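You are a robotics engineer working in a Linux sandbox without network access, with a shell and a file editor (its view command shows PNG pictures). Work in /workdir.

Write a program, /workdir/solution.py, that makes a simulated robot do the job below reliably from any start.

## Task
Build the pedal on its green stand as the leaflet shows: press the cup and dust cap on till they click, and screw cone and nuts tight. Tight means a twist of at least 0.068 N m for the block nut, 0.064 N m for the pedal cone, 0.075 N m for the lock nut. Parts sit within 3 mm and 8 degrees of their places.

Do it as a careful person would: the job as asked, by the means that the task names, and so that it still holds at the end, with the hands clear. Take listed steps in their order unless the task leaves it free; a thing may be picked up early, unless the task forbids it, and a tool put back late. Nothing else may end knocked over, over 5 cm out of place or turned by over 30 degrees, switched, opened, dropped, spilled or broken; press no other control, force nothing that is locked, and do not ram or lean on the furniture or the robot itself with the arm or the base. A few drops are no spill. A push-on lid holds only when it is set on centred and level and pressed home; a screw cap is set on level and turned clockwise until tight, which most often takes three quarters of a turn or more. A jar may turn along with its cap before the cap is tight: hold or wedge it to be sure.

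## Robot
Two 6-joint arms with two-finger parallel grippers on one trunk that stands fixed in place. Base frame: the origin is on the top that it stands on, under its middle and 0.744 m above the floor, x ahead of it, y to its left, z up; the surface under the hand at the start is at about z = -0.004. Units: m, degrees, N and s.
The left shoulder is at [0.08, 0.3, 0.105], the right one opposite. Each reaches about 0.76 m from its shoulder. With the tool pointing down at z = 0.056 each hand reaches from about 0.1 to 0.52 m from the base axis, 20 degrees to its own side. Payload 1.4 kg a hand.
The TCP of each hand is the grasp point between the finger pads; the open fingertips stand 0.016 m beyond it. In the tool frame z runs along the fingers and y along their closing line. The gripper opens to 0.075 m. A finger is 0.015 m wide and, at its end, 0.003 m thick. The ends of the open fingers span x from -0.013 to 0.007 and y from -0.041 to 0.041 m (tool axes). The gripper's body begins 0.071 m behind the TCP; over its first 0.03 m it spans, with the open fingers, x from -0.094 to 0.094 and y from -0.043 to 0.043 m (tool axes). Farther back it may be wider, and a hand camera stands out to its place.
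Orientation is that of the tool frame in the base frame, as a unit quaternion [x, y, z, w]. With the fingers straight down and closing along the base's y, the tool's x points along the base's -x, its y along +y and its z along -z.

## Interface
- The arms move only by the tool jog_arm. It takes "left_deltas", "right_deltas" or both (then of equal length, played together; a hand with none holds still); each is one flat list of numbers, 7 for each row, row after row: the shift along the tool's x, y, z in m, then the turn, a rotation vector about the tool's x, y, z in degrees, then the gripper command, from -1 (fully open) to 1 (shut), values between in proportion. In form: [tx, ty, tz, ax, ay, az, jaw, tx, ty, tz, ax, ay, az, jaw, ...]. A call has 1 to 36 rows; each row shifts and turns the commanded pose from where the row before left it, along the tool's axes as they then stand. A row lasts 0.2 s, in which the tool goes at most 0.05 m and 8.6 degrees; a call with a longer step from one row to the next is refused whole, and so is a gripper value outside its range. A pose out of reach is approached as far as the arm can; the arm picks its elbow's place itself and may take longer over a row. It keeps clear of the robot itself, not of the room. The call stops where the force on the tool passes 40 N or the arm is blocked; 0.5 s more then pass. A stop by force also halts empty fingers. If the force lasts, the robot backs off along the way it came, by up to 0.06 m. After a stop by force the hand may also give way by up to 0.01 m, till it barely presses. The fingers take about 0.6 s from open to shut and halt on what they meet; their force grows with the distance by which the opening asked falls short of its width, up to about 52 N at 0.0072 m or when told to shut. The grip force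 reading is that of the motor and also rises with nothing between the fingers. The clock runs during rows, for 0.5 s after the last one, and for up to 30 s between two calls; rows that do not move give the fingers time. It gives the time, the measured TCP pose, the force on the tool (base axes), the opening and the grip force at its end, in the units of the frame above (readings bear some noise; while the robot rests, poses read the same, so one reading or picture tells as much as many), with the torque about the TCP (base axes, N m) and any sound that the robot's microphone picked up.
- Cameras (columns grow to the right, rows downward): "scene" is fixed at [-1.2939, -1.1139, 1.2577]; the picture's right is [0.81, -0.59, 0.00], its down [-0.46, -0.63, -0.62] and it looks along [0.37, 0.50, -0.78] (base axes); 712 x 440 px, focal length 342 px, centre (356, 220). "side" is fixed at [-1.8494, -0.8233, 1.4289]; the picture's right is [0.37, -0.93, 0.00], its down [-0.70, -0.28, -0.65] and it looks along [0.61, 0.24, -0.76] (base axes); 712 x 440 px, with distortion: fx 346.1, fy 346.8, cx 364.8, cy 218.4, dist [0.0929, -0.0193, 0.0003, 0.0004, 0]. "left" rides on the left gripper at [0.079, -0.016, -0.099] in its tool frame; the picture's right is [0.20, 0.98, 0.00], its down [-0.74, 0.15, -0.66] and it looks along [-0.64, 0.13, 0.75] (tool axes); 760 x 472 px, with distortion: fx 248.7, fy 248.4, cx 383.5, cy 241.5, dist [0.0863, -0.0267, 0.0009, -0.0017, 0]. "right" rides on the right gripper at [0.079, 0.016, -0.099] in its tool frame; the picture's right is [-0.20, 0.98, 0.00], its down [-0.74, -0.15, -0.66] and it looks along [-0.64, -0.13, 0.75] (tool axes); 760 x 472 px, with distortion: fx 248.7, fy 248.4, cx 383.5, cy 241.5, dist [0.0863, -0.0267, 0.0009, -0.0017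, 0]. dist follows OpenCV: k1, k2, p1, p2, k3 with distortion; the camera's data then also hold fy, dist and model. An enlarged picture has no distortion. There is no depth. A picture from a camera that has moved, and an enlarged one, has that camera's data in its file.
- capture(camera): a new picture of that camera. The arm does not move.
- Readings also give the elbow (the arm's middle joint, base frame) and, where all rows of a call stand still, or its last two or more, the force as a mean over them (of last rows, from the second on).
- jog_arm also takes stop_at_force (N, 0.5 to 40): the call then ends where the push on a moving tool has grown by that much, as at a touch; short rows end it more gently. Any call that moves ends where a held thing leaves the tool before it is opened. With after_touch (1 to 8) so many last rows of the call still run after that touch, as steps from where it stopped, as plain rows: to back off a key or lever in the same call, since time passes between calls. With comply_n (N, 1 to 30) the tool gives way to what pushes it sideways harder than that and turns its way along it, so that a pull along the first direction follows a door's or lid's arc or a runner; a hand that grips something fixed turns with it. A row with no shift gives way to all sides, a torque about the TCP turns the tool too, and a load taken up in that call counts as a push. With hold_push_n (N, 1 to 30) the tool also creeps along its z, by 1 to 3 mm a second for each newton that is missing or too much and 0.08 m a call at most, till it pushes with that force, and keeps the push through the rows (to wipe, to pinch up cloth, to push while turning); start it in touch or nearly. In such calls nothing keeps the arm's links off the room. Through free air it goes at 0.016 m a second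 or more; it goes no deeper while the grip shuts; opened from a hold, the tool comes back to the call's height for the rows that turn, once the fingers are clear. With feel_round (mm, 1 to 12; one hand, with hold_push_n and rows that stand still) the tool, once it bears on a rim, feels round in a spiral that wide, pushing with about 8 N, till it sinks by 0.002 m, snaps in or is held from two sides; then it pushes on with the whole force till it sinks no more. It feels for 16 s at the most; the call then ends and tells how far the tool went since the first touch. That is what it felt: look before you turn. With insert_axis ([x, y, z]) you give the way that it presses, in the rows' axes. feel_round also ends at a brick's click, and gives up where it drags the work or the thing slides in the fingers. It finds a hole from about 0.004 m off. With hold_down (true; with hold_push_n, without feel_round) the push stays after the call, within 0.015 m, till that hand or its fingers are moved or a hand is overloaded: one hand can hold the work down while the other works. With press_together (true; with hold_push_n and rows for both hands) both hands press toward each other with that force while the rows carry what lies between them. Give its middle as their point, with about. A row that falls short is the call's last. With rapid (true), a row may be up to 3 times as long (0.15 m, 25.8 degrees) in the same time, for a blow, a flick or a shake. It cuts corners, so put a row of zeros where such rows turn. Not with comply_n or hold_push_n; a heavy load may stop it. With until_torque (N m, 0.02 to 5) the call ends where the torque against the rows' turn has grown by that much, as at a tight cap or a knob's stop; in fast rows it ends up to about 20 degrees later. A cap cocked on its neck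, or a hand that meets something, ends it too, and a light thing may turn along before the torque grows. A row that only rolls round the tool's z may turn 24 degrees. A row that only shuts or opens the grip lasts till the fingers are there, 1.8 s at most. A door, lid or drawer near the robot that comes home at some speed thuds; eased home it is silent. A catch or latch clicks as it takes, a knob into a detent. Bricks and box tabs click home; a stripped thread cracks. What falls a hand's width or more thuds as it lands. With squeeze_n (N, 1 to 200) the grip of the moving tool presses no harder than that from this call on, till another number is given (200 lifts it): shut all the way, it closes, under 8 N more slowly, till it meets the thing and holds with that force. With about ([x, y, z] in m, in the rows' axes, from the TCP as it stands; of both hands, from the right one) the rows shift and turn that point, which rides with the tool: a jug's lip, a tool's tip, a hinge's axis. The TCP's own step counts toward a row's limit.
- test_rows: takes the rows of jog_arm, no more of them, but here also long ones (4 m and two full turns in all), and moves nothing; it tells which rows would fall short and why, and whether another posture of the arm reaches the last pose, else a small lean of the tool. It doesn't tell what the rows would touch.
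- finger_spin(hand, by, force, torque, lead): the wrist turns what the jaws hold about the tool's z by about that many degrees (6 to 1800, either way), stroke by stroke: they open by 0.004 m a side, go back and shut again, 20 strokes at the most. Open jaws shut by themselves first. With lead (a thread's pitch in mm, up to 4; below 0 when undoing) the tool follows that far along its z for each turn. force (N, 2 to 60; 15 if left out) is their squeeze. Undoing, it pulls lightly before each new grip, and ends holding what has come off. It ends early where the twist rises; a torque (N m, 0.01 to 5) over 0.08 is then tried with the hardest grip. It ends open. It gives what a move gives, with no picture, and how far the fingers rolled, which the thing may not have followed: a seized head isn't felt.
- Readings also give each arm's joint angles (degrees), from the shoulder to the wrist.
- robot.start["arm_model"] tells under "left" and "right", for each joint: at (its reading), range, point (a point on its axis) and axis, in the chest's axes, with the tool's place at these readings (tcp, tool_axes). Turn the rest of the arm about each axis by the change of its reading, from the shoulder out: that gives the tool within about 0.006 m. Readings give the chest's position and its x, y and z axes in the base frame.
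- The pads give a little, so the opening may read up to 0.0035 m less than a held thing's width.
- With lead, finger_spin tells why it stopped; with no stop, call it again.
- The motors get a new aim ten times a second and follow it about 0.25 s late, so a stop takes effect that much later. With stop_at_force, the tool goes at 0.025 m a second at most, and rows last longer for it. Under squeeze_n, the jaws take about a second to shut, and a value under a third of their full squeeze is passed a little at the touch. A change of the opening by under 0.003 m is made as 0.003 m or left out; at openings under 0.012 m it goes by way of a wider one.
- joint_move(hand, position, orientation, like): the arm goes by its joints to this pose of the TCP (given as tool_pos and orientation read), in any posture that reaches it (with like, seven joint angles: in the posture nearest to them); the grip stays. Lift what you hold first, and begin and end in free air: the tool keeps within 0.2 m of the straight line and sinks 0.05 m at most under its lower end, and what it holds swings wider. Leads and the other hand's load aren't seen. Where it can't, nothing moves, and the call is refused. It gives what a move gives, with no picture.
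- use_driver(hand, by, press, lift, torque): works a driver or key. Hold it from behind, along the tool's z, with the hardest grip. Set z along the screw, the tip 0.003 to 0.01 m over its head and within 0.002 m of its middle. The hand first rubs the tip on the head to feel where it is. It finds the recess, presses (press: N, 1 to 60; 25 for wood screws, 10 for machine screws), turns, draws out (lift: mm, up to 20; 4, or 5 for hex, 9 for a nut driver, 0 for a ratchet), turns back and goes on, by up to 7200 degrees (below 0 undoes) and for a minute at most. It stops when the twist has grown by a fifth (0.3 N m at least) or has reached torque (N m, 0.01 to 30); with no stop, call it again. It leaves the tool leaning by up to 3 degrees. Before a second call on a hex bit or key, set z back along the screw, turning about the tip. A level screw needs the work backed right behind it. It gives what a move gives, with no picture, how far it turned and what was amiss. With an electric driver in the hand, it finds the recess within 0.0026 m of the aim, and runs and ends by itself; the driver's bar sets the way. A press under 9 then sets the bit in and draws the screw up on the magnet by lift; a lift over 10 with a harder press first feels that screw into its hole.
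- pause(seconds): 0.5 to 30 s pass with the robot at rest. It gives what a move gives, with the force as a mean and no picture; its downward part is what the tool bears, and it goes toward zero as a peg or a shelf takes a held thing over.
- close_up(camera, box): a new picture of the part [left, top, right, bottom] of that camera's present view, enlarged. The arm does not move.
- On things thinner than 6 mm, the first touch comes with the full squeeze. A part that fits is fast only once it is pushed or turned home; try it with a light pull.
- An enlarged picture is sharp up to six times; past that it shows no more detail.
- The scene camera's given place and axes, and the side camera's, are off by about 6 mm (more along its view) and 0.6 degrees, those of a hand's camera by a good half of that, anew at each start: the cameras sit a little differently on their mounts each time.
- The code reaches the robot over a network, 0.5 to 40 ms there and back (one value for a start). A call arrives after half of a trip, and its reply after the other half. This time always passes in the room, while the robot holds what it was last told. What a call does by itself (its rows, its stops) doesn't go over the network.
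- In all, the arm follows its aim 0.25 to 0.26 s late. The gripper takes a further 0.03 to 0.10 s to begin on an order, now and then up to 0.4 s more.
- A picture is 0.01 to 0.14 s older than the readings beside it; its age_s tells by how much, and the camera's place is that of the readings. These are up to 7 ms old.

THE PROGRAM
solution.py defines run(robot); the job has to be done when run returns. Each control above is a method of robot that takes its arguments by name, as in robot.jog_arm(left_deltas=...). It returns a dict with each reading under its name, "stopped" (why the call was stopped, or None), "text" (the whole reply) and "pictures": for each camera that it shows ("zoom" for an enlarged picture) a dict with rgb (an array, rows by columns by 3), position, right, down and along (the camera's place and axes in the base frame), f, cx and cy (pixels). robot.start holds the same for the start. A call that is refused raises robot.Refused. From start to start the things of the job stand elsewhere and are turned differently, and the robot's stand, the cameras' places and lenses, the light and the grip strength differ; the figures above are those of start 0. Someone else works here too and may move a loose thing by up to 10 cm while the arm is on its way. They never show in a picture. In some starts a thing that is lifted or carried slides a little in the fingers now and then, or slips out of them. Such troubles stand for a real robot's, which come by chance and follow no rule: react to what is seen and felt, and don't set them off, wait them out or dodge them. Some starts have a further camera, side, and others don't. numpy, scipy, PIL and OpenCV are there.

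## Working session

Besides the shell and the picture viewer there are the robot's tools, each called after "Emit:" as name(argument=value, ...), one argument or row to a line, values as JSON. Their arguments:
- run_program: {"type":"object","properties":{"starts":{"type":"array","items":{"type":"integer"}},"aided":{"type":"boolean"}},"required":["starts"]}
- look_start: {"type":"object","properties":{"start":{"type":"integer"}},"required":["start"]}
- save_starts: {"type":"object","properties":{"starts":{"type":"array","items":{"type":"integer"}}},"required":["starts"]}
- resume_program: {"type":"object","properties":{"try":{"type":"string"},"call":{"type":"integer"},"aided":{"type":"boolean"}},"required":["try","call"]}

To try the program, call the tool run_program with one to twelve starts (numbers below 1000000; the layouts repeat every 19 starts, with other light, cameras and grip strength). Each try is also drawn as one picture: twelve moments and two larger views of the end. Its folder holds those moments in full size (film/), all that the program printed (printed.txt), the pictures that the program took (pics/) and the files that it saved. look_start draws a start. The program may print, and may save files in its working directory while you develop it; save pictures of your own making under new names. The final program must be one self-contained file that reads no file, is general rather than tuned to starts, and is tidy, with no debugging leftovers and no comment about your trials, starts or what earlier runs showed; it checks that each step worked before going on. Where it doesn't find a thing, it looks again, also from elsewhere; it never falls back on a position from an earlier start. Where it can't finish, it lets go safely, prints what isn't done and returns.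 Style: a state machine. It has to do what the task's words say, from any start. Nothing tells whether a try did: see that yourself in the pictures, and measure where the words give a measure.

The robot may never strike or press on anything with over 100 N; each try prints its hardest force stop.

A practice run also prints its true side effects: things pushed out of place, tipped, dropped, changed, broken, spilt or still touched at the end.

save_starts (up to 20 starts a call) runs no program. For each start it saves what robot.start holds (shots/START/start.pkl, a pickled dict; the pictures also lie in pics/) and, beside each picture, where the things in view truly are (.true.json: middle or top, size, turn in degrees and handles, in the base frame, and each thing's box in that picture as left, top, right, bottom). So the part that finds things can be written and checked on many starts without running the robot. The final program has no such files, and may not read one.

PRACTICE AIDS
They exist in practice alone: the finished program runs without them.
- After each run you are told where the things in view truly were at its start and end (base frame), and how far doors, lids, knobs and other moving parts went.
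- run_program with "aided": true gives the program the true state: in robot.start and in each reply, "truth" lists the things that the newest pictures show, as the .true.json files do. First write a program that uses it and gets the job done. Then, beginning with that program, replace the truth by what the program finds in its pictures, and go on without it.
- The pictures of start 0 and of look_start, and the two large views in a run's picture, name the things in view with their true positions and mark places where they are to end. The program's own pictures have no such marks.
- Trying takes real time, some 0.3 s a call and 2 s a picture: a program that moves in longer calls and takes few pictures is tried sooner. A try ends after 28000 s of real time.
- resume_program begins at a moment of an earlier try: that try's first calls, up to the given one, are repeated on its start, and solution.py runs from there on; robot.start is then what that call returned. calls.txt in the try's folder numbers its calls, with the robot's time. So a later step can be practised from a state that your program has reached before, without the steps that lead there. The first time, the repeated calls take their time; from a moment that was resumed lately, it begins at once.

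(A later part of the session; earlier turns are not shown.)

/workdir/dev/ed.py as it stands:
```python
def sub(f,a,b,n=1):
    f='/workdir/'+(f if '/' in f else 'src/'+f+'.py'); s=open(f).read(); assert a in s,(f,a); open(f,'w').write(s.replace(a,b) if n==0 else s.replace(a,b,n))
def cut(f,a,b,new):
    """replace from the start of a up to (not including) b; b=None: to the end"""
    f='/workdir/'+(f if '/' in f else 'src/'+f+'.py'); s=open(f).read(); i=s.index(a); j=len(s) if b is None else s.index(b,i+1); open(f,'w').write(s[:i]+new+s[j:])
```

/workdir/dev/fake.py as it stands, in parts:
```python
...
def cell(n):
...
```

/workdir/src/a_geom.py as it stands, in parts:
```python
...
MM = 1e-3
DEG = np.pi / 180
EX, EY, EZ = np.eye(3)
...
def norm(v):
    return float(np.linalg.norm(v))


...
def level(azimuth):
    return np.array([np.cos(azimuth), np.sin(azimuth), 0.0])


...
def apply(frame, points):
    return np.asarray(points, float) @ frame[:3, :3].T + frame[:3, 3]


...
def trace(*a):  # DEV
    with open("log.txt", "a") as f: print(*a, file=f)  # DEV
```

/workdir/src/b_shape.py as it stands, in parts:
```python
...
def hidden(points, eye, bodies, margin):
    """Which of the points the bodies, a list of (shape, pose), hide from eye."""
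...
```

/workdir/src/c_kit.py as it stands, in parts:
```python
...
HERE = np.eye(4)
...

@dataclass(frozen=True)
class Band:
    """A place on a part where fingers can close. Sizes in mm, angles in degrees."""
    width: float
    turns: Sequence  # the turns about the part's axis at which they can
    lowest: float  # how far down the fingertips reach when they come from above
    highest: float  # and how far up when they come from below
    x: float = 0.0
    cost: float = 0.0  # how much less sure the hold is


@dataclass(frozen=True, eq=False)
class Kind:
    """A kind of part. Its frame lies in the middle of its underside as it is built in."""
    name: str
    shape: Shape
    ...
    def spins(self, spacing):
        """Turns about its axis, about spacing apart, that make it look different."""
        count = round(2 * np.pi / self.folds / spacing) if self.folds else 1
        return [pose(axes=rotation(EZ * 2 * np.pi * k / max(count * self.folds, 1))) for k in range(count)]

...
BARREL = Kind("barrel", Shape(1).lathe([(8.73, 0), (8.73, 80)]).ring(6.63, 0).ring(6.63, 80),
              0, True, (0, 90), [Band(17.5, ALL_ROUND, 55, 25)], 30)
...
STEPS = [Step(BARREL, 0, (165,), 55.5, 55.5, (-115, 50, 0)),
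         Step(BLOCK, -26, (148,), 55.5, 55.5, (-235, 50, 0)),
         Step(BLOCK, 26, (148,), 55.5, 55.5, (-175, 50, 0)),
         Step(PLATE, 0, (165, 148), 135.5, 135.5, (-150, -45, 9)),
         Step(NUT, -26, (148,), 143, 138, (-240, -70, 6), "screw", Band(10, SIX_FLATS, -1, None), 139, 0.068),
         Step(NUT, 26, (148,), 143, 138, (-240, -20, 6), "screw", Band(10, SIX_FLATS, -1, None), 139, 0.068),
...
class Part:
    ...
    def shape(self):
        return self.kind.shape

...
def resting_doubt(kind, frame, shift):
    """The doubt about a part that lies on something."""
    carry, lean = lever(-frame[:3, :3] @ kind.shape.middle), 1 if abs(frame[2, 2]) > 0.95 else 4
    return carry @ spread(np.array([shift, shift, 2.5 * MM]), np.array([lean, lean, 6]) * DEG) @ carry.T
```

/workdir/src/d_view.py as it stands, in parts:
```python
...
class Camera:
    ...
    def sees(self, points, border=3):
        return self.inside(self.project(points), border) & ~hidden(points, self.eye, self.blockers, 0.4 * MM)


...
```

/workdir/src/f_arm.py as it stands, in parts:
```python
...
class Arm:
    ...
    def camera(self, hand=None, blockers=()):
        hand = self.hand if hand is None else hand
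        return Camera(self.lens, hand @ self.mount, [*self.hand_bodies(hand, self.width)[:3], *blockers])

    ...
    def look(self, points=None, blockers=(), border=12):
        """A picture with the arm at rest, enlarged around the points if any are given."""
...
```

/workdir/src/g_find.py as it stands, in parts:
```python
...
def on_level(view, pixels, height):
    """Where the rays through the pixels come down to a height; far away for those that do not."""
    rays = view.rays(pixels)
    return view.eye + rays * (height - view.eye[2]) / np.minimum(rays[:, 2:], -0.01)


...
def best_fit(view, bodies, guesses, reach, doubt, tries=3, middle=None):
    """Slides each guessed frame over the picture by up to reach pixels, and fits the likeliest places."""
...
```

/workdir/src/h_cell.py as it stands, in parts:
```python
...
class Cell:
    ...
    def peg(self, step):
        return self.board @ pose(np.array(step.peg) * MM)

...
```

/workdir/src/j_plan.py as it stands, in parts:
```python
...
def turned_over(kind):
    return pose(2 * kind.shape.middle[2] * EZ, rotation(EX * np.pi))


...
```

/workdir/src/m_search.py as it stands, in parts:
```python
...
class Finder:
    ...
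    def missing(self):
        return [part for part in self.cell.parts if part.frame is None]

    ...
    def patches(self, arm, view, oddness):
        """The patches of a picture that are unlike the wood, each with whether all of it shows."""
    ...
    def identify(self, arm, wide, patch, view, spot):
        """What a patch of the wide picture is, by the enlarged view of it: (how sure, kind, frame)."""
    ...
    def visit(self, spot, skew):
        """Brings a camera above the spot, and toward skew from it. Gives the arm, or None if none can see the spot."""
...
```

```bash
cd /workdir && cat src/m_search.py; cat dev/lg; grep -n "" runs/sim2/log.txt | sed -n 1,90p | cut -c1-200
```

```text
from l_fix import *


# ---------------------------------------------------------------- looking for parts

def silhouette(view, shape, frame):
    mask = np.zeros(view.size[::-1], np.uint8)
    cv2.fillConvexPoly(mask, cv2.convexHull(np.round(view.project(apply(frame, shape.corners))).astype(np.int32)), 1)
    return mask


class Finder:
    """Looks for parts: on their pegs, and wherever something shows that is not the wood of board and table."""
    AREA = np.array([0.48, 0.32])
    SPOTS = np.array(list(itertools.product(np.arange(-0.44, 0.45, 0.04), np.arange(-0.28, 0.29, 0.04), [0.01])))
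    RANGE = 0.34
    GROUND = (BOARD, TABLE, PEG)

    def __init__(self, cell):
        self.cell = cell
        self.woods = {arm: {} for arm in cell.arms}

    def missing(self):
        return [part for part in self.cell.parts if part.frame is None]

    def accept(self, kind, frame):
        part = next(part for part in self.missing() if part.kind is kind)
        part.frame, part.doubt = frame, resting_doubt(kind, frame, 4 * MM)
        trace("  FOUND", kind.name, apply(frame, kind.shape.middle) / MM, frame[:3, 2].round(2))  # DEV

    def inward(self, points):
        """How far inside the board's rim the points lie."""
        return (BOARD_HALF - np.abs(apply(inverse(self.cell.board), points)[..., :2])).min(axis=-1)

    def patches(self, arm, view, oddness):
        """The patches of a picture that are unlike the wood, each with whether all of it shows."""
        grid = np.stack(np.meshgrid(*(np.arange(1.5, size, 4) for size in view.size)), axis=-1)
        ground = on_level(view, grid.reshape(-1, 2), 1 * MM)
        free = (np.abs(ground[:, :2]) < self.AREA).all(axis=1) & ~hidden(ground, view.eye, view.blockers, 3.5 * MM)
        tone, inward = cv2.GaussianBlur(view.tone, (0, 0), 0.8), self.inward(ground)
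        for name, zone in (("board", inward > 10 * MM), ("table", inward < -20 * MM)):
            samples = view.sample(tone, grid).reshape(-1, 3)[zone & free]
            if len(samples) > 600:
                mean, covariance = np.median(samples, axis=0), np.diag([0.12, 0.04, 0.02]) ** 2
                for _ in range(3):
                    misfit = (np.linalg.solve(covariance, (samples - mean).T).T * (samples - mean)).sum(axis=1)
                    usual = samples[misfit <= max(10, np.percentile(misfit, 20))]
                    mean, covariance = usual.mean(axis=0), np.cov(usual.T) + np.diag([0.08, 0.02, 0.01]) ** 2
                self.woods[arm][name] = mean, np.linalg.cholesky(np.linalg.inv(covariance))
        mask = free = cv2.resize(free.reshape(grid.shape[:2]).astype(np.uint8), view.size, interpolation=cv2.INTER_NEAREST)
        for mean, whitening in self.woods[arm].values():
            mask = mask & (np.linalg.norm((tone - mean) @ whitening, axis=2) > oddness)
        for operation, size in ((cv2.MORPH_CLOSE, 7), (cv2.MORPH_OPEN, 7)):
            mask = cv2.morphologyEx(mask, operation, cv2.getStructuringElement(cv2.MORPH_ELLIPSE, (size, size)))
        count, labels = cv2.connectedComponents(mask)
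        inner = cv2.erode(free, np.ones((5, 5), np.uint8), borderValue=0)
        return [(labels == k, inner[labels == k].mean() > 0.97) for k in range(1, count)]

    def laid(self, view, pixel, kind, tilt):
        """The frames of a part that shows at the pixel and lies at that tilt on the board or on the table."""
        attitudes, frames = kind.attitudes(tilt, 12 * DEG), []
        for floor, side in ((0, 1), (TABLE_LEVEL, -1)):
            spot = on_level(view, pixel, floor + apply(attitudes[0], kind.shape.middle)[2])[0]
            if side * self.inward(spot) > -10 * MM or side < 0 and not frames:
                frames += [shifted(attitude, (*spot[:2], floor)) for attitude in attitudes]
        return frames

    def fit_resting(self, view, spot, kind, tilt):
        """The best fit of a part at that tilt that covers the spot in the picture."""
        bodies, pixel, scale = [(kind.shape, HERE)], view.project(spot)[0], view.focal[0] / norm(spot - view.eye)
        if kind is BARREL:  # it mirrors the wood, so that only one of its ends may stand out
            places = [place for frame in self.laid(view, pixel, kind, tilt)
                      for place in view.slide(placed(bodies, frame), kind.shape.radius * scale, 4)]
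            pixel = pixel + max(places, key=lambda place: place[0], default=(0, 0))[1]
        return best_fit(view, bodies, self.laid(view, pixel, kind, tilt), 10 * MM * scale,
                        lambda frame: resting_doubt(kind, frame, 10 * MM))

    def identify(self, arm, wide, patch, view, spot):
        """What a patch of the wide picture is, by the enlarged view of it: (how sure, kind, frame)."""
        wanted, verdicts = [part.kind for part in self.missing()], [(0.0, None, None)]
        brightest = max(mean[0] for mean, _ in self.woods[arm].values())
        size = np.sqrt(patch.sum() / np.pi) * apply(inverse(wide.frame), spot)[2] / wide.focal[0]
        for kind in dict.fromkeys(part.kind for part in self.cell.parts if not part.step):
            for tilt in kind.rests if size < 2 * kind.shape.radius else ():
                fit = self.fit_resting(view, spot, kind, tilt)
                cover, core = silhouette(wide, kind.shape, fit.frame), silhouette(view, kind.shape, fit.frame)
                core = view.tone[cv2.erode(core, np.ones((7, 7), np.uint8)) > 0, 0]
                if fit.merit > 0.33 and cover.any() and len(core):
                    explained = cv2.dilate(cover, np.ones((7, 7), np.uint8))[patch].mean()
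                    filled = 0.6 if kind is BARREL else patch[cover > 0].mean()
                    dark = np.percentile(core, 75) < brightest - 0.45
                    sure = (fit.merit + 0.6 * explained + 0.3 * filled - 0.3 * (kind is not CONE and dark != (kind is BLOCK))
                            - 0.1 * (kind not in wanted) - 0.06 * (tilt % 180 != 0))
                    verdicts.append((sure, kind, fit.frame))
                    fit.told = "%s%d %.2f (m%.2f e%.2f f%.2f d%.2f)" % (kind.name, tilt, sure, fit.merit, explained, filled, np.percentile(core, 75) - brightest); self.told.append((sure, fit.told))  # DEV
        return max(verdicts, key=lambda verdict: verdict[0])

    def check_pegs(self, arm, wide):
        for step in STEPS:
            kind, frame = step.kind, self.cell.peg(step)
            corners, distance = apply(frame, kind.shape.corners), norm(frame[:3, 3] - wide.eye)
            if any(part.kind is kind for part in self.missing()) and (step.peg[2] or kind is BARREL) \
                    and distance < self.RANGE and wide.sees(corners + MM * EZ, 10).mean() > 0.85:
                view = self.cell.look(arm, corners, self.GROUND, border=16)
                fit = best_fit(view, [(kind.shape, HERE)], [frame @ spin for spin in kind.spins(10 * DEG)],
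                               10 * MM * view.focal[0] / distance, lambda guess: resting_doubt(kind, guess, 5 * MM))
                trace("  peg", view.n, kind.name, round(fit.merit, 2), (fit.frame[:3, 3] - frame[:3, 3]) / MM)  # DEV
                if fit.merit > 0.42:
                    self.accept(kind, fit.frame)
                    wide.blockers.append((kind.shape, fit.frame))

    def scan(self, arm, oddness, certainty):
        """Examines all that is near the camera. Tells which spots it has seen, and where else something may be."""
        wide, leads, found = self.cell.look(arm, without=self.GROUND), [], []
        self.check_pegs(arm, wide)
        for patch, whole in self.patches(arm, wide, oddness):
            ground = on_level(wide, np.argwhere(patch)[:, ::-1], 8 * MM)
            spot, extent = ground.mean(axis=0), norm(np.ptp(ground, axis=0))
            if not self.missing() or extent > 0.22 or hidden(spot[None], wide.eye, found, 3 * MM).any():
                continue
            if not whole or norm(spot - wide.eye) > self.RANGE + 0.04:
                leads += [spot] * bool(whole)
                continue
            view = self.cell.look(arm, ground, self.GROUND, border=45)
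            self.told = []  # DEV
            sure, kind, frame = self.identify(arm, wide, patch, view, spot)
            trace("  patch", view.n, (spot / MM).round(), [t for _, t in sorted(self.told)[:-3:-1]])  # DEV
            if sure > certainty and any(part.kind is kind for part in self.missing()):
                self.accept(kind, frame)
                found.append((kind.shape, frame))
        seen = np.linalg.norm(self.SPOTS - wide.eye, axis=1) < self.RANGE
        for offset in np.array([(28, 0, 0), (-28, 0, 0), (0, 28, 0), (0, -28, 0), (0, 0, 50)]) * MM:
            seen &= arm.camera().sees(self.SPOTS + offset)
        return seen & wide.sees(self.SPOTS), leads

    def visit(self, spot, skew):
        """Brings a camera above the spot, and toward skew from it. Gives the arm, or None if none can see the spot."""
        for arm in sorted(self.cell.arms, key=lambda arm: abs(norm(arm.foot - spot) - 0.3)):
            def cost(offsets, postures):
                return 9 * np.linalg.norm(offsets - skew - 0.21 * EZ, axis=1) + 0.2 * np.linalg.norm(postures - arm.angles, axis=1)

            goals = self.cell.viewpoints(arm, spot + np.array([(-20, -20, 0), (20, 20, 0), (0, 0, 30)]) * MM, cost,
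                                         [(STAND, HERE), *self.cell.furniture])
            goals = [goal for goal in itertools.islice(goals, 3) if norm(arm.camera(arm.real.forward(goal)).eye - spot) < self.RANGE]
            if goals:
                self.cell.park(arm.twin)
                arm.set_opening(arm.WIDEST)
                if self.cell.go_to_any(arm, goals):
                    return arm
        return None

    def search(self, hints):
        """Scans the table, from the hints outward and more keenly each round, until no part is missing."""
        for oddness, certainty in ((4.3, 1.3), (3.6, 1.22), (3.0, 1.12)):
            unseen, leads = np.ones(len(self.SPOTS), bool), list(hints)
            while self.missing() and unseen.any():
                remoteness = np.linalg.norm(self.SPOTS[:, None, :2] - np.array(leads)[:, :2], axis=2).min(axis=1)
                index = np.argmin(np.where(unseen, remoteness + 0.2 * np.linalg.norm(self.SPOTS * (1, 2, 0), axis=1), np.inf))
                arm = self.visit(self.SPOTS[index], 0.07 * level(self.cell.random.uniform(0, 2 * np.pi)))
                unseen &= np.linalg.norm(self.SPOTS - self.SPOTS[index], axis=1) > 0.045
                trace("  visit", self.SPOTS[index], arm and arm.side, unseen.sum())  # DEV
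                if arm:
                    seen, found = self.scan(arm, oddness, certainty)
                    unseen, leads = unseen & ~seen, leads + found
            if not self.missing():
                return
#!/bin/bash
# lg RUN [grep -v pattern]: compact log
grep -v "${2:-^$}" /workdir/runs/$1/log.txt | sed -E 's/in hand.*//; s/ +/ /g; s/\[ /[/g; s/ \]/]/g; s/([0-9]\.[0-9])[0-9]( |\])/\1\2/g; s/ left / l /; s/ right / r /'
1:[0 0s 0w 0c p0] == SET_UP barrel
2:  sight 7 left 0.63 [ 3.2  0.4 -6.9  2.2 -0.5  0.4]
3:  sight 8 left 0.73 [ 3.2  0.4 -2.   0.3 -1.1 -0.2]
4:  sight 9 left 0.59 [ 5.   3.   5.6 -0.2 -0.3 -1. ]
5:  sight 10 left 0.68 [ 1.   1.1  0.5  0.3 -0.3 -0.2]
6:  sight 11 left 0.6 [-0.1  1.3  0.6 -0.2  0.1  0.2]
7:  sight 12 left 0.6 [ 0.   0.7  0.1 -0.  -0.2  0.1]
8:  sight 13 left 0.66 [-0.3 -0.4 -0.3  0.  -0.   0.2]
9:  sight 14 left 0.75 [-0.2  0.4  0.   0.   0.1  0.1]
10:  sight 15 left 0.66 [-0.3 -0.3 -0.2  0.   0.   0. ]
11:  sight 16 left 0.64 [-0.  -0.   0.4 -0.   0.1  0. ]
12:  sight 17 left 0.66 [-0.3 -0.5  0.1  0.  -0.  -0.1]
13:  mount 0.016 0.95 [-1.68 -2.93  2.26]
14:  mount 0.03 0.97 [-1.59 -2.97  2.11]
15:  mount 0.048 0.96 [-1.55 -2.96  2.05]
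16:  mount 0.075 0.96 [-1.53 -2.99  2.06]
17:  sight 22 right 0.74 [-2.   2.7 -8.  -0.1 -0.9 -0.5]
18:  sight 23 right 0.65 [-1.6 -1.  -0.7  0.1 -0.  -0.2]
19:  sight 24 right 0.63 [-0.9  0.3  1.2  0.  -0.1 -0.2]
20:  sight 25 right 0.72 [-0.1 -0.3  0.1  0.3 -0.1 -0.1]
21:  sight 26 right 0.7 [ 0.3 -0.5  0.5  0.   0.   0.1]
22:  sight 27 right 0.73 [ 1.  -0.7  1.1  0.   0.2 -0.2]
23:  sight 28 right 0.79 [ 0.9 -0.1  0.9 -0.1  0.3 -0.1]
24:  sight 29 right 0.6 [-0.7 -0.8  0.6 -0.2 -0.  -0.4]
25:  sight 30 right 0.74 [ 0.1  0.1 -0.5  0.1  0.1  0. ]
26:  sight 31 right 0.78 [-0.4 -0.4  0.1  0.1  0.   0.1]
27:  sight 32 right 0.65 [ 0.4 -0.4  0.6  0.   0.1  0.1]
28:  mount 0.016 0.92 [-0.33 -0.99  0.79]
29:  mount 0.03 0.91 [-0.46 -1.02  1.03]
30:  mount 0.048 0.93 [-0.34 -0.93  0.78]
31:  mount 0.075 0.93 [-0.36 -0.88  0.81]
32:[82 126s 57w 57c p37] == DECIDE barrel
33:[82 126s 57w 57c p37] == FIND barrel
34:  visit [ 0.12 -0.04  0.01] left 340
35:  peg 38 cup 0.06 [0.09 1.32 0.24]
36:  peg 39 ball cage 0.8 [-0.79 -1.14  0.26]
37:  FOUND ball cage [169.21  48.86  10.26] [ 0. -0.  1.]
38:  peg 40 cone 0.77 [-0.42 -0.06 -0.93]
39:  FOUND cone [229.57  49.95   8.77] [-0.  0.  1.]
40:  peg 41 washer 0.86 [-0.59 -0.08 -1.16]
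41:  FOUND washer [109.42 -40.08   8.61] [0. 0. 1.]
42:  peg 42 lock nut 0.84 [-0.99 -1.17  1.66]
43:  FOUND lock nut [169.   -41.15  10.91] [-0.    0.01  1.  ]
44:  patch 43 [-151.  -45.    8.] ['end plate0 1.58 (m0.69 e1.00 f0.98 d0.31)', 'barrel90 1.03 (m0.34 e0.95 f0.60 d0.31)']
45:  FOUND end plate [-152.43  -44.77    7.7 ] [ 0.01 -0.    1.  ]
46:  visit [-0.12  0.04  0.01] left 309
47:  peg 45 barrel 0.91 [-0.06 -1.51 -1.45]
48:  FOUND barrel [-115.05   48.61   38.55] [0. 0. 1.]
49:  patch 46 [-252.  101.    8.] ['tread block0 1.66 (m0.76 e1.00 f1.00 d-0.87)', 'tread block90 1.06 (m0.37 e0.79 f0.93 d-0.88)']
50:  FOUND tread block [-219.97   96.25   40.18] [ 0.01 -0.    1.  ]
51:  visit [0.08 0.04 0.01] left 283
52:  patch 48 [79. 72.  8.] ['dust cap0 1.49 (m0.60 e1.00 f0.97 d0.27)', 'cup0 1.47 (m0.57 e1.00 f1.00 d0.27)']
53:  FOUND dust cap [78.84 71.84 13.59] [-0.03 -0.02  1.  ]
54:  visit [-0.24  0.04  0.01] left 261
55:  visit [-0.24 -0.08  0.01] left 241
56:  peg 51 block nut 0.76 [ 1.08 -0.65  1.99]
57:  FOUND block nut [-238.92  -70.63   11.44] [-0.    0.01  1.  ]
58:  visit [0.2  0.04 0.01] right 217
59:  visit [-0.08  0.08  0.01] left 208
60:  peg 54 block nut 0.81 [ 2.09 -0.16  1.35]
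61:  FOUND block nut [-237.91  -20.14   10.8 ] [-0.  0.  1.]
62:  visit [ 0.04 -0.04  0.01] left 204
63:  patch 56 [  -6. -100.    8.] ['tread block0 1.65 (m0.75 e1.00 f1.00 d-0.89)', 'tread block90 1.17 (m0.40 e0.89 f0.96 d-0.89)']
64:  FOUND tread block [  7.67 -73.32  40.  ] [0. 0. 1.]
65:  visit [-0.04  0.04  0.01] left 200
66:  visit [-0.28  0.    0.01] left 198
67:  visit [-0.    0.    0.01] None 193
68:  visit [-0.04 -0.04  0.01] None 192
69:  visit [-0.12 -0.12  0.01] left 189
70:  visit [ 0.24 -0.12  0.01] None 185
71:  visit [ 0.04 -0.12  0.01] left 182
72:  visit [0.32 0.04 0.01] right 162
73:  peg 62 cup 0.07 [ 0.43 -0.34 -0.07]
74:  visit [-0.32  0.08  0.01] left 143
75:  visit [ 0.32 -0.08  0.01] right 131
76:  visit [ 0.2  -0.16  0.01] None 119
77:  visit [0.28 0.16 0.01] right 117
78:  visit [ 0.28 -0.16  0.01] None 106
79:  visit [-0.24 -0.2   0.01] left 102
80:  visit [-0.12  0.2   0.01] None 82
81:  visit [-0.16 -0.2   0.01] left 80
82:  visit [ 0.36 -0.12  0.01] right 75
83:  visit [-0.4  -0.04  0.01] left 60
84:  patch 70 [-288.  -74.    8.] ['cup42 0.83 (m0.53 e0.37 f0.45 d-0.31)', 'cup108 0.66 (m0.38 e0.34 f0.45 d-0.00)']
85:  visit [ 0.12 -0.2   0.01] left 55
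86:  visit [0.04 0.2  0.01] None 43
87:  visit [-0.04  0.2   0.01] None 41
88:  visit [-0.28 -0.24  0.01] left 40
89:  visit [ 0.32 -0.2   0.01] right 38
90:  patch 74 [307. -99.   8.] ['dust cap0 1.61 (m0.81 e1.00 f1.00 d0.32)', 'dust cap180 1.33 (m0.53 e1.00 f1.00 d0.32)']
```

```bash
cd /workdir && awk '/== FIX cup/,/== NEXT_STEP cup/' runs/sim15/log.txt | grep -v push | cut -c1-170 | head -90
```

```text
[654 779s 182w 181c p241] == FIX cup
  pressing left lean 19.999999999999993 90.0
   pedal 241 left 0.58/205 [-0.1  0.4 -0.3]
   part  241 left 0.44/331 [-0.  0.  0.]
  at [ -0.02  -0.   134.07] lean [-0.01  0.08] yaw 178.5 in hand [ -0.02  -0.   134.07] [-0.  0.  1.]
   pedal 242 left 0.60/208 [-0.  -0.1 -0. ]
   part  242 left 0.45/330 [-0.  0.  0.]
  at [ -0.01   0.   134.09] lean [0.01 0.09] yaw 177.8 in hand [ -0.01   0.   134.09] [0. 0. 1.]
   pedal 243 left 0.61/215 [ 0.1 -0.1  0. ]
   part  243 left 0.47/327 [-0. -0. -0.]
  at [ -0.02  -0.01 134.04] lean [0.03 0.08] yaw 176.1 in hand [ -0.02  -0.01 134.04] [0. 0. 1.]
   pedal 244 left 0.59/206 [0. 0. 0.]
   part  244 left 0.47/326 [-0. -0. -0.]
  at [ -0.03  -0.01 134.01] lean [0.06 0.14] yaw 175.4 in hand [ -0.03  -0.01 134.01] [0. 0. 1.]
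   pedal 245 left 0.59/205 [ 0. -0.  0.]
   part  245 left 0.47/327 [-0.  0. -0.]
  at [ -0.04  -0.01 133.99] lean [0.09 0.2 ] yaw 175.0 in hand [ -0.04  -0.01 133.99] [0. 0. 1.]
  !! 670 jog_arm {'heard': 'snap'}
   pedal 246 left 0.57/205 [-0.   0.3  0. ]
   part  246 left 0.33/274 [ 0.1  0.  -2. ]
  at [  0.     0.   133.99] lean [0. 0.] yaw 175.0 in hand [  0.     0.   133.99] [0. 0. 1.]
   pedal 247 left 0.57/205 [-0.  0. -0.]
   part  247 left 0.33/274 [ 0.1  0.  -2. ]
  at [  0.     0.   133.99] lean [0. 0.] yaw 175.0 in hand [  0.     0.   133.99] [0. 0. 1.]
[675 803s 186w 186c p248] SETBACK FIX Setback('the cup does not show on the pedal')
[675 803s 186w 186c p248] == RECOVER cup
[679 806s 186w 186c p248] == DECIDE cup
[679 806s 186w 186c p248] == CHECK cup
  released
   pedal 248 left 0.57/205 [-0. -0.  0.]
   part  248 left 0.34/275 [ 0.1 -0.1 -2. ]
  at [  0.     0.   133.99] lean [0. 0.] yaw 175.0 in hand [  0.     0.   133.99] [0. 0. 1.]
   pedal 249 left 0.61/505 [ 0.3 -0.4  0.3]
   part  249 left 0.28/336 [ 0.2 -0.3 -0.9]
  at [  0.     0.   133.99] lean [0. 0.] yaw 175.0 in hand [  0.     0.   133.99] [0. 0. 1.]
   pedal 250 left 0.51/238 [-0.1  0.2 -0.3]
   part  250 left 0.36/328 [-0.  -0.2 -1.2]
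  at [  0.     0.   133.99] lean [0. 0.] yaw 175.0 in hand [  0.     0.   133.99] [0. 0. 1.]
   pedal 251 left 0.81/398 [ 0.2  0.  -0.3]
   part  251 left 0.40/394 [-0.   0.1 -0. ]
  at [ -0.04   0.07 133.95] lean [0.28 0.42] yaw 175.0 in hand [ -0.04   0.07 133.95] [0.01 0.01 1.  ]
[687 828s 189w 188c p252] == FIX cup
  pressing left lean 19.999999999999993 119.99999999999999
   pedal 252 left 0.56/221 [-0.1  0.1 -0. ]
   part  252 left 0.23/326 [ 0.1 -0.  -0.3]
  at [  0.     0.   133.95] lean [0. 0.] yaw 175.0 in hand [  0.     0.   133.95] [0. 0. 1.]
   pedal 253 left 0.62/273 [ 0. -0. -0.]
   part  253 left 0.24/327 [ 0.  -0.  -0.5]
  at [  0.     0.   133.95] lean [0. 0.] yaw 175.0 in hand [  0.     0.   133.95] [0. 0. 1.]
   pedal 254 left 0.62/266 [-0.  -0.  -0.1]
   part  254 left 0.25/326 [ 0.  -0.1 -0.7]
  at [  0.     0.   133.95] lean [0. 0.] yaw 175.0 in hand [  0.     0.   133.95] [0. 0. 1.]
   pedal 255 left 0.54/201 [-0.  0. -0.]
   part  255 left 0.22/327 [ 0.1 -0.1 -0.6]
  at [  0.     0.   133.95] lean [0. 0.] yaw 175.0 in hand [  0.     0.   133.95] [0. 0. 1.]
   pedal 256 left 0.56/199 [ 0. -0. -0.]
   part  256 left 0.24/326 [ 0.1 -0.1 -0.8]
  at [  0.     0.   133.95] lean [0. 0.] yaw 175.0 in hand [  0.     0.   133.95] [0. 0. 1.]
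   pedal 257 left 0.57/217 [0.1 0.  0.1]
   part  257 left 0.35/275 [ 0.  0. -2.]
  at [  0.     0.   133.95] lean [0. 0.] yaw 175.0 in hand [  0.     0.   133.95] [0. 0. 1.]
   pedal 258 left 0.57/218 [-0.  0. -0.]
   part  258 left 0.35/276 [ 0.   0.  -2.1]
  at [  0.     0.   133.95] lean [0. 0.] yaw 175.0 in hand [  0.     0.   133.95] [0. 0. 1.]
[719 860s 192w 192c p259] SETBACK FIX Setback('the cup does not show on the pedal')
[719 860s 192w 192c p259] == RECOVER cup
  sight 259 left 0.57 [-0.1  0.9  0.  -0.2 -0.1  0.2]
  stand moved 0.5711092206300169 [ 0.17 -0.56  0.    0.    0.   -0.16]
[725 866s 193w 193c p260] == DECIDE cup
[725 866s 193w 193c p260] == CHECK cup
  released
   pedal 260 left 0.55/180 [-0.2 -0.  -0.2]
   part  260 left 0.40/276 [-0. -0. -2.]
  at [  0.02  -0.11 131.91] lean [-0.58  0.82] yaw 174.8 in hand [  0.02  -0.11 131.91] [-0.01  0.01  1.  ]
[726 866s 194w 193c p261] == FIX cup
  pressing left lean 28.000000000000007 45.0
   pedal 261 left 0.63/217 [0.1 0.1 0. ]
   part  261 left 0.49/272 [ 0.  -0.   0.2]
  at [  0.03  -0.01 132.03] lean [0.18 0.09] yaw 175.9 in hand [  0.03  -0.01 132.03] [0. 0. 1.]
   pedal 262 left 0.62/220 [ 0.   0.1 -0.1]
   part  262 left 0.50/272 [ 0. -0.  0.]
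  at [  0.01  -0.   132.04] lean [0.14 0.1 ] yaw 176.2 in hand [  0.01  -0.   132.04] [0. 0. 1.]
   pedal 263 left 0.62/217 [ 0. -0. -0.]
   part  263 left 0.52/272 [-0. -0. -0.]
  at [  0.    -0.   132.01] lean [0.15 0.13] yaw 177.0 in hand [  0.    -0.   132.01] [0. 0. 1.]
   pedal 264 left 0.60/208 [-0. -0.  0.]
   part  264 left 0.52/273 [-0. -0. -0.]
  at [  0.    -0.01 131.99] lean [0.25 0.2 ] yaw 177.6 in hand [  0.    -0.01 131.99] [0. 0. 1.]
   pedal 265 left 0.61/201 [ 0.  0. -0.]
   part  265 left 0.52/273 [-0. -0. -0.]
```

```bash
cd /workdir && grep -n -B12 -A12 "snap" runs/017_start18/log.txt | grep -v push | cut -c1-150 | head -40; sed -n '/^class Fit/,$p' src/d_view.py | head -110
```

```text
369-  at [ -0.48   0.32 134.06] lean [ 0.71 -0.09] yaw -11.4 in hand [ -0.48   0.32 134.06] [ 0.01 -0.    1.  ]
370-   pedal 106 right 0.72/191 [-0.7 -0.2 -0.4]
371-   part  106 right 0.51/324 [-0. -0.  0.]
372-  at [ -0.48   0.33 134.06] lean [ 0.69 -0.12] yaw -11.1 in hand [ -0.48   0.33 134.06] [ 0.01 -0.    1.  ]
373-   pedal 107 right 0.73/191 [0.6 0.7 0. ]
374-   part  107 right 0.52/326 [0. 0. 0.]
375-  at [ -0.48   0.33 134.06] lean [ 0.68 -0.16] yaw -10.8 in hand [ -0.48   0.33 134.06] [ 0.01 -0.    1.  ]
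381:  !! 1506 jog_arm {'heard': 'snap'} ['heard: snap']
386-   pedal 108 right 0.75/225 [ 1.  -0.3 -1.3]
387-   part  108 right 0.51/274 [ 0.1  0.  -2. ]
388-  at [ -0.43   0.35 132.1 ] lean [ 0.83 -0.09] yaw -10.8 in hand [ -0.43   0.35 132.1 ] [ 0.01 -0.    1.  ]
389-[1513 1876s] fixed None
390-  sight 109 right 0.56 [ 0.8  0.2  0.2 -0.2 -0.1 -0.3]
391-  stand moved [-1.63  0.15  0.    0.    0.    0.31]
392-[1515 1880s] CHECKPOINT 7
393-[1515 1880s] == ball cage
class Fit:
    """A pose found in pictures: score is the share of its count edge points that show, info what they tell of it."""
    frame: np.ndarray
    score: float = 0.0
    info: np.ndarray = None
    count: int = 1
    expected: np.ndarray = None
    surprise: float = 0.0

    @property
    def merit(self):
        return self.score - self.surprise / min(self.count, 120)


def fit_edges(views, bodies, frame, covariance, expected=None, reaches=(8, 5, 3, 2)):
    """Moves the bodies' frame until their outline lies on the pictures' edges; covariance is that of expected."""
    expected = frame if expected is None else expected
    prior = np.linalg.inv(covariance + 1e-14 * np.eye(6))
    info, hits = None, []
    for reach in reaches:
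        back = inverse(frame)
        outlines = [(view, *view.outline(placed(bodies, frame))) for view in views]
        outlines = [(view, p, t) for view, p, t in outlines if len(p) >= 6]
        if not outlines:
            return Fit(frame)
        per_mm = np.mean([view.focal[0] * MM / norm(p.mean(axis=0) - view.eye) for view, p, _ in outlines])
        outlines = [(view, apply(back, p), t @ frame[:3, :3]) for view, p, t in outlines]
        noise = np.hypot(0.5, 0.09 * per_mm)
        reach = max(reach, 3 * noise)
        for _ in range(2):
            rows, offsets, clears = [], [], []
            for view, own_points, own_tangents in outlines:
                points = apply(frame, own_points)
                pixels, normals = view.trace(points, own_tangents @ frame[:3, :3].T)
                offset, clear = view.nearest_edges(pixels, normals, reach, 0.3 * per_mm)
                pull = np.stack([((view.project(points + 1e-5 * axis) - pixels) * normals).sum(axis=1) * 1e5
                                 for axis in np.eye(3)], axis=1)
                if not view.ranging:
                    sight = unit(points.mean(axis=0) - view.eye)
                    pull -= np.outer(pull @ sight, sight)
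                rows.append(np.c_[pull, np.cross(points - frame[:3, 3], pull)])
                offsets.append(offset)
                clears.append(clear)
            rows, offset, clear = np.vstack(rows), np.concatenate(offsets), np.concatenate(clears)
            drift, step = difference(frame, expected), np.zeros(6)
            trust = min(0.5, 35 / len(offset)) / noise ** 2
            for width in (reach, 0.7 * reach, 0.5 * reach):
                weight = trust * clear ** 2 / (1 + ((offset - rows @ step) / width) ** 2) ** 2
                info = rows.T @ (rows * weight[:, None])
                step = np.linalg.solve(info + prior, rows.T @ (weight * offset) - prior @ drift)
            hits = clear * np.exp(-0.5 * ((offset - rows @ step) / (1 + noise)) ** 2)
            frame = nudged(frame, step)
    drift = difference(frame, expected)
    return Fit(frame, float(np.mean(hits)), info, len(hits), expected, float(drift @ prior @ drift))


def swung(view, frame, anchor, shift):
    """The frame turned about the camera so that the point anchor shows shift pixels farther on."""
    before, after = unit(anchor - view.eye), view.rays(view.project(anchor) + shift)[0]
    axis = np.cross(before, after)
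    return turned(frame, unit(axis) * np.arcsin(min(1.0, norm(axis))), view.eye)
```

```bash
cd /workdir/dev && cat t8.py | head -50; grep -h "  patch" ../runs/sim*/log.txt | sed -E 's/ \(m[^)]*\)//g' | awk -F"'" '{print $2" | "$4}' | awk '{print}' | sort | awk 'NR%3==0' | head -50
```

```text
"""finder on the stored surveys of run 009: wide views + whatever close-up was taken from the same posture"""
from common import *
import fake,m_search
m_search.trace=print
for s in map(int,sys.argv[1:]):
    V=views(f'009_start{s}'); c=fake.cell(s); fake.parts(c,s); T=[(p.kind,apply(p.frame,p.shape.middle),p.frame[2,2]) for p in c.parts]
    for p in c.parts: p.frame=None
    F=Finder(c)
    for e in V:
        if e['tag']!='survey' or e['pic']['f']>270: continue
        arm=c.arms[e['side']=='right']; w=view(e); w.blockers+=c.fixtures[2:]
        same=[x for x in V if norm(x['frame'][:3,3]-e['frame'][:3,3])<.002 and x['pic']['f']>270]
        for patch,whole in F.patches(arm,w,4.3):
            g=on_level(w,np.argwhere(patch)[:,::-1],8*MM); spot=g.mean(0)
            if not whole or norm(np.ptp(g,axis=0))>.22 or norm(spot-w.eye)>.38: continue
            near=min(T,key=lambda t:norm(w.project(t[1])-w.project(spot))); true=near[0].name[:7]+'%d'%(np.arccos(np.clip(near[2],-1,1))/DEG) if norm(w.project(near[1])-w.project(spot))<(45 if near[0] is BARREL else 16) else '-'
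            Z=[x for x in same if Camera({**x['pic'],'rgb':w.rgb},x['frame']).sees(g,15).all()]
            if not Z: print(s,e['n'],true,'no zoom'); continue
            x=max(Z,key=lambda x:x['pic']['f']); v=view(x); v.blockers+=c.fixtures[2:]; F.told=[]
            sure,kind,frame=F.identify(arm,w,patch,v,spot); R=sorted(F.told)[::-1]
            if true!='-' or sure>.9: print(s,x['n'],'f%d'%x['pic']['f'],true,'|',R[0][1] if R else '',R[1][1].split('(')[0] if len(R)>1 else '')
barrel90 1.17 | cone103 0.92
cup0 1.38 | cup42 1.22
cup108 0.60 | cone103 0.58
cup108 0.69 | cone103 0.63
cup180 1.12 | 
cup42 0.83 | cup108 0.66
dust cap0 1.58 | dust cap180 1.34
dust cap0 1.61 | dust cap180 1.33
dust cap90 1.67 | barrel90 0.90
tread block0 1.21 | tread block90 1.04
tread block0 1.62 | dust cap90 0.88
tread block0 1.64 | dust cap90 0.77
```

```bash
cd /workdir/dev && export OMP_NUM_THREADS=1 OPENBLAS_NUM_THREADS=1; (timeout 500 python3 t8.py 6 8 > /tmp/a1 2>&1 & timeout 500 python3 t8.py 11 15 > /tmp/a2 2>&1; wait); cat /tmp/a1 /tmp/a2 | grep -v "no zoom" | sed -E 's/ \(m([0-9.]*)[^)]*\)/ (\1)/' | grep -E "cup|dust|tread" | head -50
```

```text
(no output)
```

```bash
cd /workdir/dev && tail -5 /tmp/a1; grep -n "fixtures\|furniture\|def " ../src/h_cell.py | head -50
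```

```text
Traceback (most recent call last):
  File "/workdir/dev/t8.py", line 6, in <module>
    V=views(f'009_start{s}'); c=fake.cell(s); fake.parts(c,s); T=[(p.kind,apply(p.frame,p.shape.middle),p.frame[2,2]) for p in c.parts]
                                              ^^^^^^^^^^
AttributeError: module 'fake' has no attribute 'parts'. Did you mean: 'Part'?
12:    def __init__(self, robot):
16:        self.furniture = []
24:    def floor(self):
27:    def peg(self, step):
30:    def small_things(self, without=()):
37:    def things(self, without=()):
38:        return self.floor + self.furniture + self.small_things(without)
40:    def heard(self, *words):
43:    def hush(self):
47:    def hands(self, arm):
53:    def room(self, arm, angles, enough, also=()):
61:    def passable(self, arm, route):
71:    def routes(self, arm, goal):
73:        def raised(angles, share):
84:    def go_to_any(self, arm, goals):
97:    def travel(self, arm, goal):
101:    def enter(self, descent):
107:    def viewpoints(self, arm, points, cost, blockers, berth=1.5 * BERTH, also=()):
118:    def look(self, arm, points=None, without=(), **options):
125:    def raise_arms(self):
133:    def glances(self, arm):
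140:    def find_board(self):
162:                self.furniture = [(LEAFLET, turn @ leaflet.frame), (WALL, HERE), (POLE, inverse(board))]
168:    def sight_stand(self, arm, reach):
178:    def follow_stand(self):
180:        def cost(offsets, postures):
187:            if not self.go_to_any(arm, self.viewpoints(arm, self.STAND_POINTS, cost, self.furniture + arm.twin.bodies())):
198:    def move_frame(self, change):
199:        self.board, self.furniture = change @ self.board, placed(self.furniture, change)
209:    def calibrate(self, arm):
211:        def cost(offsets, postures):
218:            blockers = self.furniture + arm.twin.bodies()
230:    def park(self, arm):
```

```bash
cd /workdir/dev && sed -i 's/ fake.parts(c,s);//; s/c.fixtures\[2:\]/[(STAND,HERE)]+c.furniture/g' t8.py && export OMP_NUM_THREADS=1 OPENBLAS_NUM_THREADS=1; (timeout 500 python3 t8.py 6 8 > /tmp/a1 2>&1 & timeout 500 python3 t8.py 11 15 > /tmp/a2 2>&1; wait); cat /tmp/a1 /tmp/a2 | grep -v "no zoom" | sed -E 's/ \(m([0-9.]*)[^)]*\)/ (\1)/' | grep -E "cup|dust|tread|rror" | head -50; sed -n 1,125p ../src/h_cell.py
```

```text
6 35 f375 tread b90 | end plate0 0.79 (0.41) dust cap90 0.76 
6 58 f398 cup0 | cup0 1.47 (0.57) cup180 1.43 
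8 37 f453 tread b90 | tread block90 1.36 (0.53) barrel90 0.71 
8 37 f453 - | cup108 1.04 (0.41) cone103 0.93 
8 38 f605 tread b0 | tread block0 1.42 (0.53) tread block90 1.17 
8 44 f555 dust ca0 | cone103 1.27 (0.48) cup108 0.88 
8 44 f555 dust ca0 | dust cap0 1.25 (0.51) cup0 1.20 
8 50 f518 dust ca0 | dust cap0 1.48 (0.71) cup0 1.31 
8 50 f518 cup0 | cup0 1.63 (0.74) cup180 1.56 
11 36 f513 end pla0 | end plate0 1.75 (0.85) dust cap90 1.00 
11 36 f513 tread b0 | tread block0 1.40 (0.50) dust cap90 1.00 
11 38 f414 tread b0 | tread block0 1.55 (0.66) dust cap90 1.02 
11 63 f474 tread b0 | tread block0 1.47 (0.59) dust cap90 1.03 
11 64 f533 cup0 | cup0 1.51 (0.63) cup180 1.47 
15 35 f496 end pla0 | end plate0 1.74 (0.84) dust cap90 0.99 
from g_find import *


# ---------------------------------------------------------------- the workplace

class Cell:
    """Both arms and all that they must keep clear of. Poses are in the board's frame, whose origin is under the stand."""
    BERTH = 20 * MM
    STAND_POINTS = np.array([(0, 0, 165), (55, 40, 19), (55, -40, 19), (-55, 40, 19), (-55, -40, 19)]) * MM
    POSTURE_RANGE = (-25, -30, 40, 10, 45, -100), (100, 60, 140, 85, 135, 100)

    def __init__(self, robot):
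        self.arms = [Arm(robot, "left"), Arm(robot, "right")]
        self.arms[0].twin, self.arms[1].twin = self.arms[::-1]
        self.board = HERE
        self.furniture = []
        self.parts = [Part(step.kind) for step in STEPS]
        self.random = np.random.default_rng(0)
        self.postures = self.random.uniform(*self.POSTURE_RANGE, (12000, 6)) * DEG
        self.setbacks = 0
        self._hands = {}

    @property
    def floor(self):
        return [(TABLE, self.board), (BOARD, self.board)]

    def peg(self, step):
        return self.board @ pose(np.array(step.peg) * MM)

    def small_things(self, without=()):
        """The stand, the parts that no hand holds, and the bare pegs."""
        lying = [part for part in self.parts if part.frame is not None and part.holder is None]
        pegs = [pose(self.peg(step)[:3, 3] * (1, 1, 0)) for step in STEPS]
        return [(STAND, HERE), *((part.shape, part.frame) for part in lying if part not in without),
                *((PEG, peg) for peg in pegs if all(norm(part.frame[:2, 3] - peg[:2, 3]) > 12 * MM for part in lying))]

    def things(self, without=()):
        return self.floor + self.furniture + self.small_things(without)

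    def heard(self, *words):
        return any(word in sound for arm in self.arms for sound in arm.sounds for word in words)

    def hush(self):
        for arm in self.arms:
            arm.sounds.clear()

    def hands(self, arm):
        """The hand's pose in each of the sample postures."""
        if arm not in self._hands:
            self._hands[arm] = np.array([arm.real.forward(angles) for angles in self.postures])
        return self._hands[arm]

    def room(self, arm, angles, enough, also=()):
        """The room, up to enough, that an arm has to the known things, and over the height of any loose thing."""
        frame, links = arm.real.forward(angles), arm.link_bodies(angles)
        hand = arm.hand_bodies(frame, arm.width) + arm.load(frame)
        obstacles = [*self.things(), *arm.twin.bodies(), *also]
        return np.array([clearance(hand, [*obstacles, links[0]], 2 * clearance(links, obstacles, enough / 2)),
                         clearance(hand, [(CLUTTER, HERE)], enough)])

    def passable(self, arm, route):
        ends = [(angles, self.room(arm, angles, self.BERTH)) for angles in (route[0], route[-1])]
        for start, end in zip(route, route[1:]):
            between = np.linspace(start, end, int(sweep(end - start) / (15 * MM)) + 2)[1:]
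            for angles in self.random.permutation(between):
                needed = np.min([room - 2 * MM + 0.06 * sweep(angles - at) for at, room in ends], axis=0)
                if (self.room(arm, angles, self.BERTH) < np.minimum(needed, self.BERTH)).any():
                    return False
        return True

    def routes(self, arm, goal):
        """Ways through joint space from where the arm is to goal: the shorter ones first, or after a setback the higher."""
        def raised(angles, share):
            return angles + share * np.r_[0, (arm.HIGH - angles)[1:]]

        shares = [(0, 0), (0.25, 0), (0, 0.25), (0.25, 0.25), (0.6, 0.25), (0.25, 0.6), (0.6, 0.6), (1, 1)]
        for first, second in shares[::-1] if self.setbacks % 2 else shares:
            yield [arm.angles, raised(arm.angles, first), raised(goal, second), goal]
        for _ in range(150):
            stops = [raised(end, self.random.random()) + self.random.normal(0, 10 * DEG, 6) for end in (arm.angles, goal)]
            if all(arm.real.margin(angles) > arm.LIMIT_MARGIN for angles in stops):
                yield [arm.angles, *stops, goal]

    def go_to_any(self, arm, goals):
        """Takes the arm to the first of a few goals to which there is a free way, and tells whether there was one."""
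        for goal in itertools.islice(goals, 6):
            for route in self.routes(arm, goal):
                if self.passable(arm, route):
                    if arm.adrift:
                        arm.take_bearings()
                    arm.slack = np.zeros(6)
                    arm.drive([angles for start, end in zip(route, route[1:])
                               for angles in np.linspace(start, end, int(sweep(end - start) / (45 * MM)) + 2)[1:]])
                    return True
        return False

    def travel(self, arm, goal):
        if not self.go_to_any(arm, [goal]):
            raise Setback(f"the {arm.side} arm has no free way")

    def enter(self, descent):
        """Takes an arm to the start of a descent, and notes that as its way out."""
        arm = descent.arm
        self.travel(arm, descent.above)
        arm.way_out = descent.way, arm.hand[:3, 3]

    def viewpoints(self, arm, points, cost, blockers, berth=1.5 * BERTH, also=()):
        """Free postures from which the arm's camera sees the points, by the cost of the camera's offset from them."""
        cameras = self.hands(arm) @ arm.mount
        offsets = cameras[:, :3, 3] - np.mean(points, axis=0)
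        x, y, z = np.einsum("ijk,ij->ki", cameras[:, :3, :3], -offsets)
        ahead = np.nonzero((np.abs(x) < 0.75 * z) & (y > -0.7 * z) & (y < 0.1 * z))[0]
        for angles in self.postures[ahead[np.argsort(cost(offsets[ahead], self.postures[ahead]))]]:
            if arm.camera(arm.real.forward(angles), blockers).sees(points, 15).all() \
                    and self.room(arm, angles, berth, also).min() >= berth:
                yield angles

    def look(self, arm, points=None, without=(), **options):
        """A picture in which all but the shapes and parts in without count as standing in the way."""
        blockers = [body for body in self.things(without) + arm.twin.bodies() if body[0] not in without]
        return arm.look(points, blockers, **options)

    # getting to know the place

    def raise_arms(self):
```

```bash
cd /workdir && python3 - <<'E'
import sys; sys.path.insert(0,'dev')
from ed import *
f='src/m_search.py'
sub(f,'''class Finder:''','''@dataclass
class Verdict:
    """What a thing may be, and how it then lies."""
    sureness: float
    kind: Kind
    frame: np.ndarray


def leading(verdicts):
    """The verdicts that come close to the surest one, which is put first."""
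    verdicts = sorted(verdicts, key=lambda verdict: -verdict.sureness)
    return [verdict for verdict in verdicts if verdict.sureness > verdicts[0].sureness - 0.22]


class Finder:''')
sub(f,'''    def missing(self):
        return [part for part in self.cell.parts if part.frame is None]

    def accept(self, kind, frame):
        part = next(part for part in self.missing() if part.kind is kind)
        part.frame, part.doubt = frame, resting_doubt(kind, frame, 4 * MM)
        trace("  FOUND", kind.name, apply(frame, kind.shape.middle) / MM, frame[:3, 2].round(2))  # DEV
''','''    def missing(self, kind=None):
        return [part for part in self.cell.parts if part.frame is None and kind in (None, part.kind)]

    def refit(self, view, kind, frames):
        reach = 10 * MM * view.focal[0] / norm(frames[0][:3, 3] - view.eye)
        return best_fit(view, [(kind.shape, HERE)], frames, reach, lambda frame: resting_doubt(kind, frame, 4 * MM))

    def accept(self, rivals):
        """Takes note of a thing, after more looks at it from low down if the verdicts on it are close."""
        for _ in range(3):
            skew = 0.12 * level(self.cell.random.uniform(0, 2 * np.pi)) - 0.06 * EZ
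            arm = len(rivals) > 1 and self.visit(rivals[0].frame[:3, 3] * (1, 1, 0), skew)
            if arm:
                view = self.cell.look(arm, apply(rivals[0].frame, rivals[0].kind.shape.corners), self.GROUND, border=20)
                rivals = leading(Verdict(each.sureness + self.refit(view, each.kind, [each.frame]).merit, each.kind, each.frame)
                                 for each in rivals)
                trace("  again", view.n, [(r.kind.name, r.frame[2, 2].round(1).item(), round(r.sureness, 2)) for r in rivals])  # DEV
        for part in self.missing(rivals[0].kind)[:1]:
            part.frame, part.doubt = rivals[0].frame, resting_doubt(part.kind, rivals[0].frame, 4 * MM)
            trace("  FOUND", part.kind.name, apply(part.frame, part.shape.middle) / MM, part.frame[:3, 2].round(2))  # DEV
''')
sub(f,'''"""What a patch of the wide picture is, by the enlarged view of it: (how sure, kind, frame)."""
        wanted, verdicts = [part.kind for part in self.missing()], [(0.0, None, None)]
        brightest = max(''','''"""The leading verdicts on a patch of the wide picture, by the enlarged view of it."""
        verdicts, brightest = [], max(''')
sub(f,'''- 0.1 * (kind not in wanted) - 0.06 * (tilt % 180 != 0))
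                    verdicts.append((sure, kind, fit.frame))''','''- 0.1 * (not self.missing(kind)) - 0.06 * (tilt % 180 != 0))
                    verdicts.append(Verdict(sure, kind, fit.frame))''')
cut(f,'''        return max(verdicts, key=lambda verdict: verdict[0])
''','''        seen = np.linalg.norm(self.SPOTS - wide.eye''','''        return leading(verdicts)

    def on_pegs(self, arm, wide):
        """The leading verdicts on each missing part that shows on its peg."""
        for step in STEPS:
            kind, frame = step.kind, self.cell.peg(step)
            corners = apply(frame, kind.shape.corners)
            if self.missing(kind) and (step.peg[2] or kind is BARREL) and norm(frame[:3, 3] - wide.eye) < self.RANGE \\
                    and wide.sees(corners + MM * EZ, 10).mean() > 0.85:
                view = self.cell.look(arm, corners, self.GROUND, border=16)
                fits = [self.refit(view, kind, [frame @ way_up @ spin for spin in kind.spins(10 * DEG)])
                        for way_up in (HERE, turned_over(kind))[:2 - kind.reversible]]
                rivals = leading(Verdict(fit.merit, kind, fit.frame) for fit in fits)
                trace("  peg", view.n, kind.name, [round(fit.merit, 2) for fit in fits], (fits[0].frame[:3, 3] - frame[:3, 3]) / MM)  # DEV
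                if rivals[0].sureness > 0.42:
                    wide.blockers.append((kind.shape, rivals[0].frame))
                    yield rivals

    def scan(self, arm, oddness, certainty):
        """Examines all that is near the camera. Tells which spots it has seen, and where else something may be."""
        wide = self.cell.look(arm, without=self.GROUND)
        leads, things = [], list(self.on_pegs(arm, wide))
        for patch, whole in self.patches(arm, wide, oddness):
            ground = on_level(wide, np.argwhere(patch)[:, ::-1], 8 * MM)
            spot, known = ground.mean(axis=0), [(rivals[0].kind.shape, rivals[0].frame) for rivals in things]
            if norm(np.ptp(ground, axis=0)) > 0.22 or hidden(spot[None], wide.eye, known, 3 * MM).any():
                continue
            if not whole or norm(spot - wide.eye) > self.RANGE + 0.04:
                leads += [spot] * bool(whole)
                continue
            view = self.cell.look(arm, ground, self.GROUND, border=45)
            self.told = []  # DEV
            rivals = self.identify(arm, wide, patch, view, spot)
            trace("  patch", view.n, (spot / MM).round(), [t for _, t in sorted(self.told)[:-3:-1]])  # DEV
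            if rivals and rivals[0].sureness > certainty:
                things.append(rivals)
''')
sub(f,'''        return seen & wide.sees(self.SPOTS), leads''','''        for rivals in things:
            self.accept(rivals)
        return seen & wide.sees(self.SPOTS), leads''')
E
sed -n '/    def scan/,/    def visit/p' src/m_search.py | tail -14; grep -n "leading" src/*.py | grep -v m_search
```

```text
            view = self.cell.look(arm, ground, self.GROUND, border=45)
            self.told = []  # DEV
            rivals = self.identify(arm, wide, patch, view, spot)
            trace("  patch", view.n, (spot / MM).round(), [t for _, t in sorted(self.told)[:-3:-1]])  # DEV
            if rivals and rivals[0].sureness > certainty:
                things.append(rivals)
        seen = np.linalg.norm(self.SPOTS - wide.eye, axis=1) < self.RANGE
        for offset in np.array([(28, 0, 0), (-28, 0, 0), (0, 28, 0), (0, -28, 0), (0, 0, 50)]) * MM:
            seen &= arm.camera().sees(self.SPOTS + offset)
        for rivals in things:
            self.accept(rivals)
        return seen & wide.sees(self.SPOTS), leads

    def visit(self, spot, skew):
src/f_arm.py:118:    def leading(self, path):
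src/f_arm.py:128:        aims, way = self.leading(path)
src/f_arm.py:180:        eased = self.leading([self.angles])[0][0]
```

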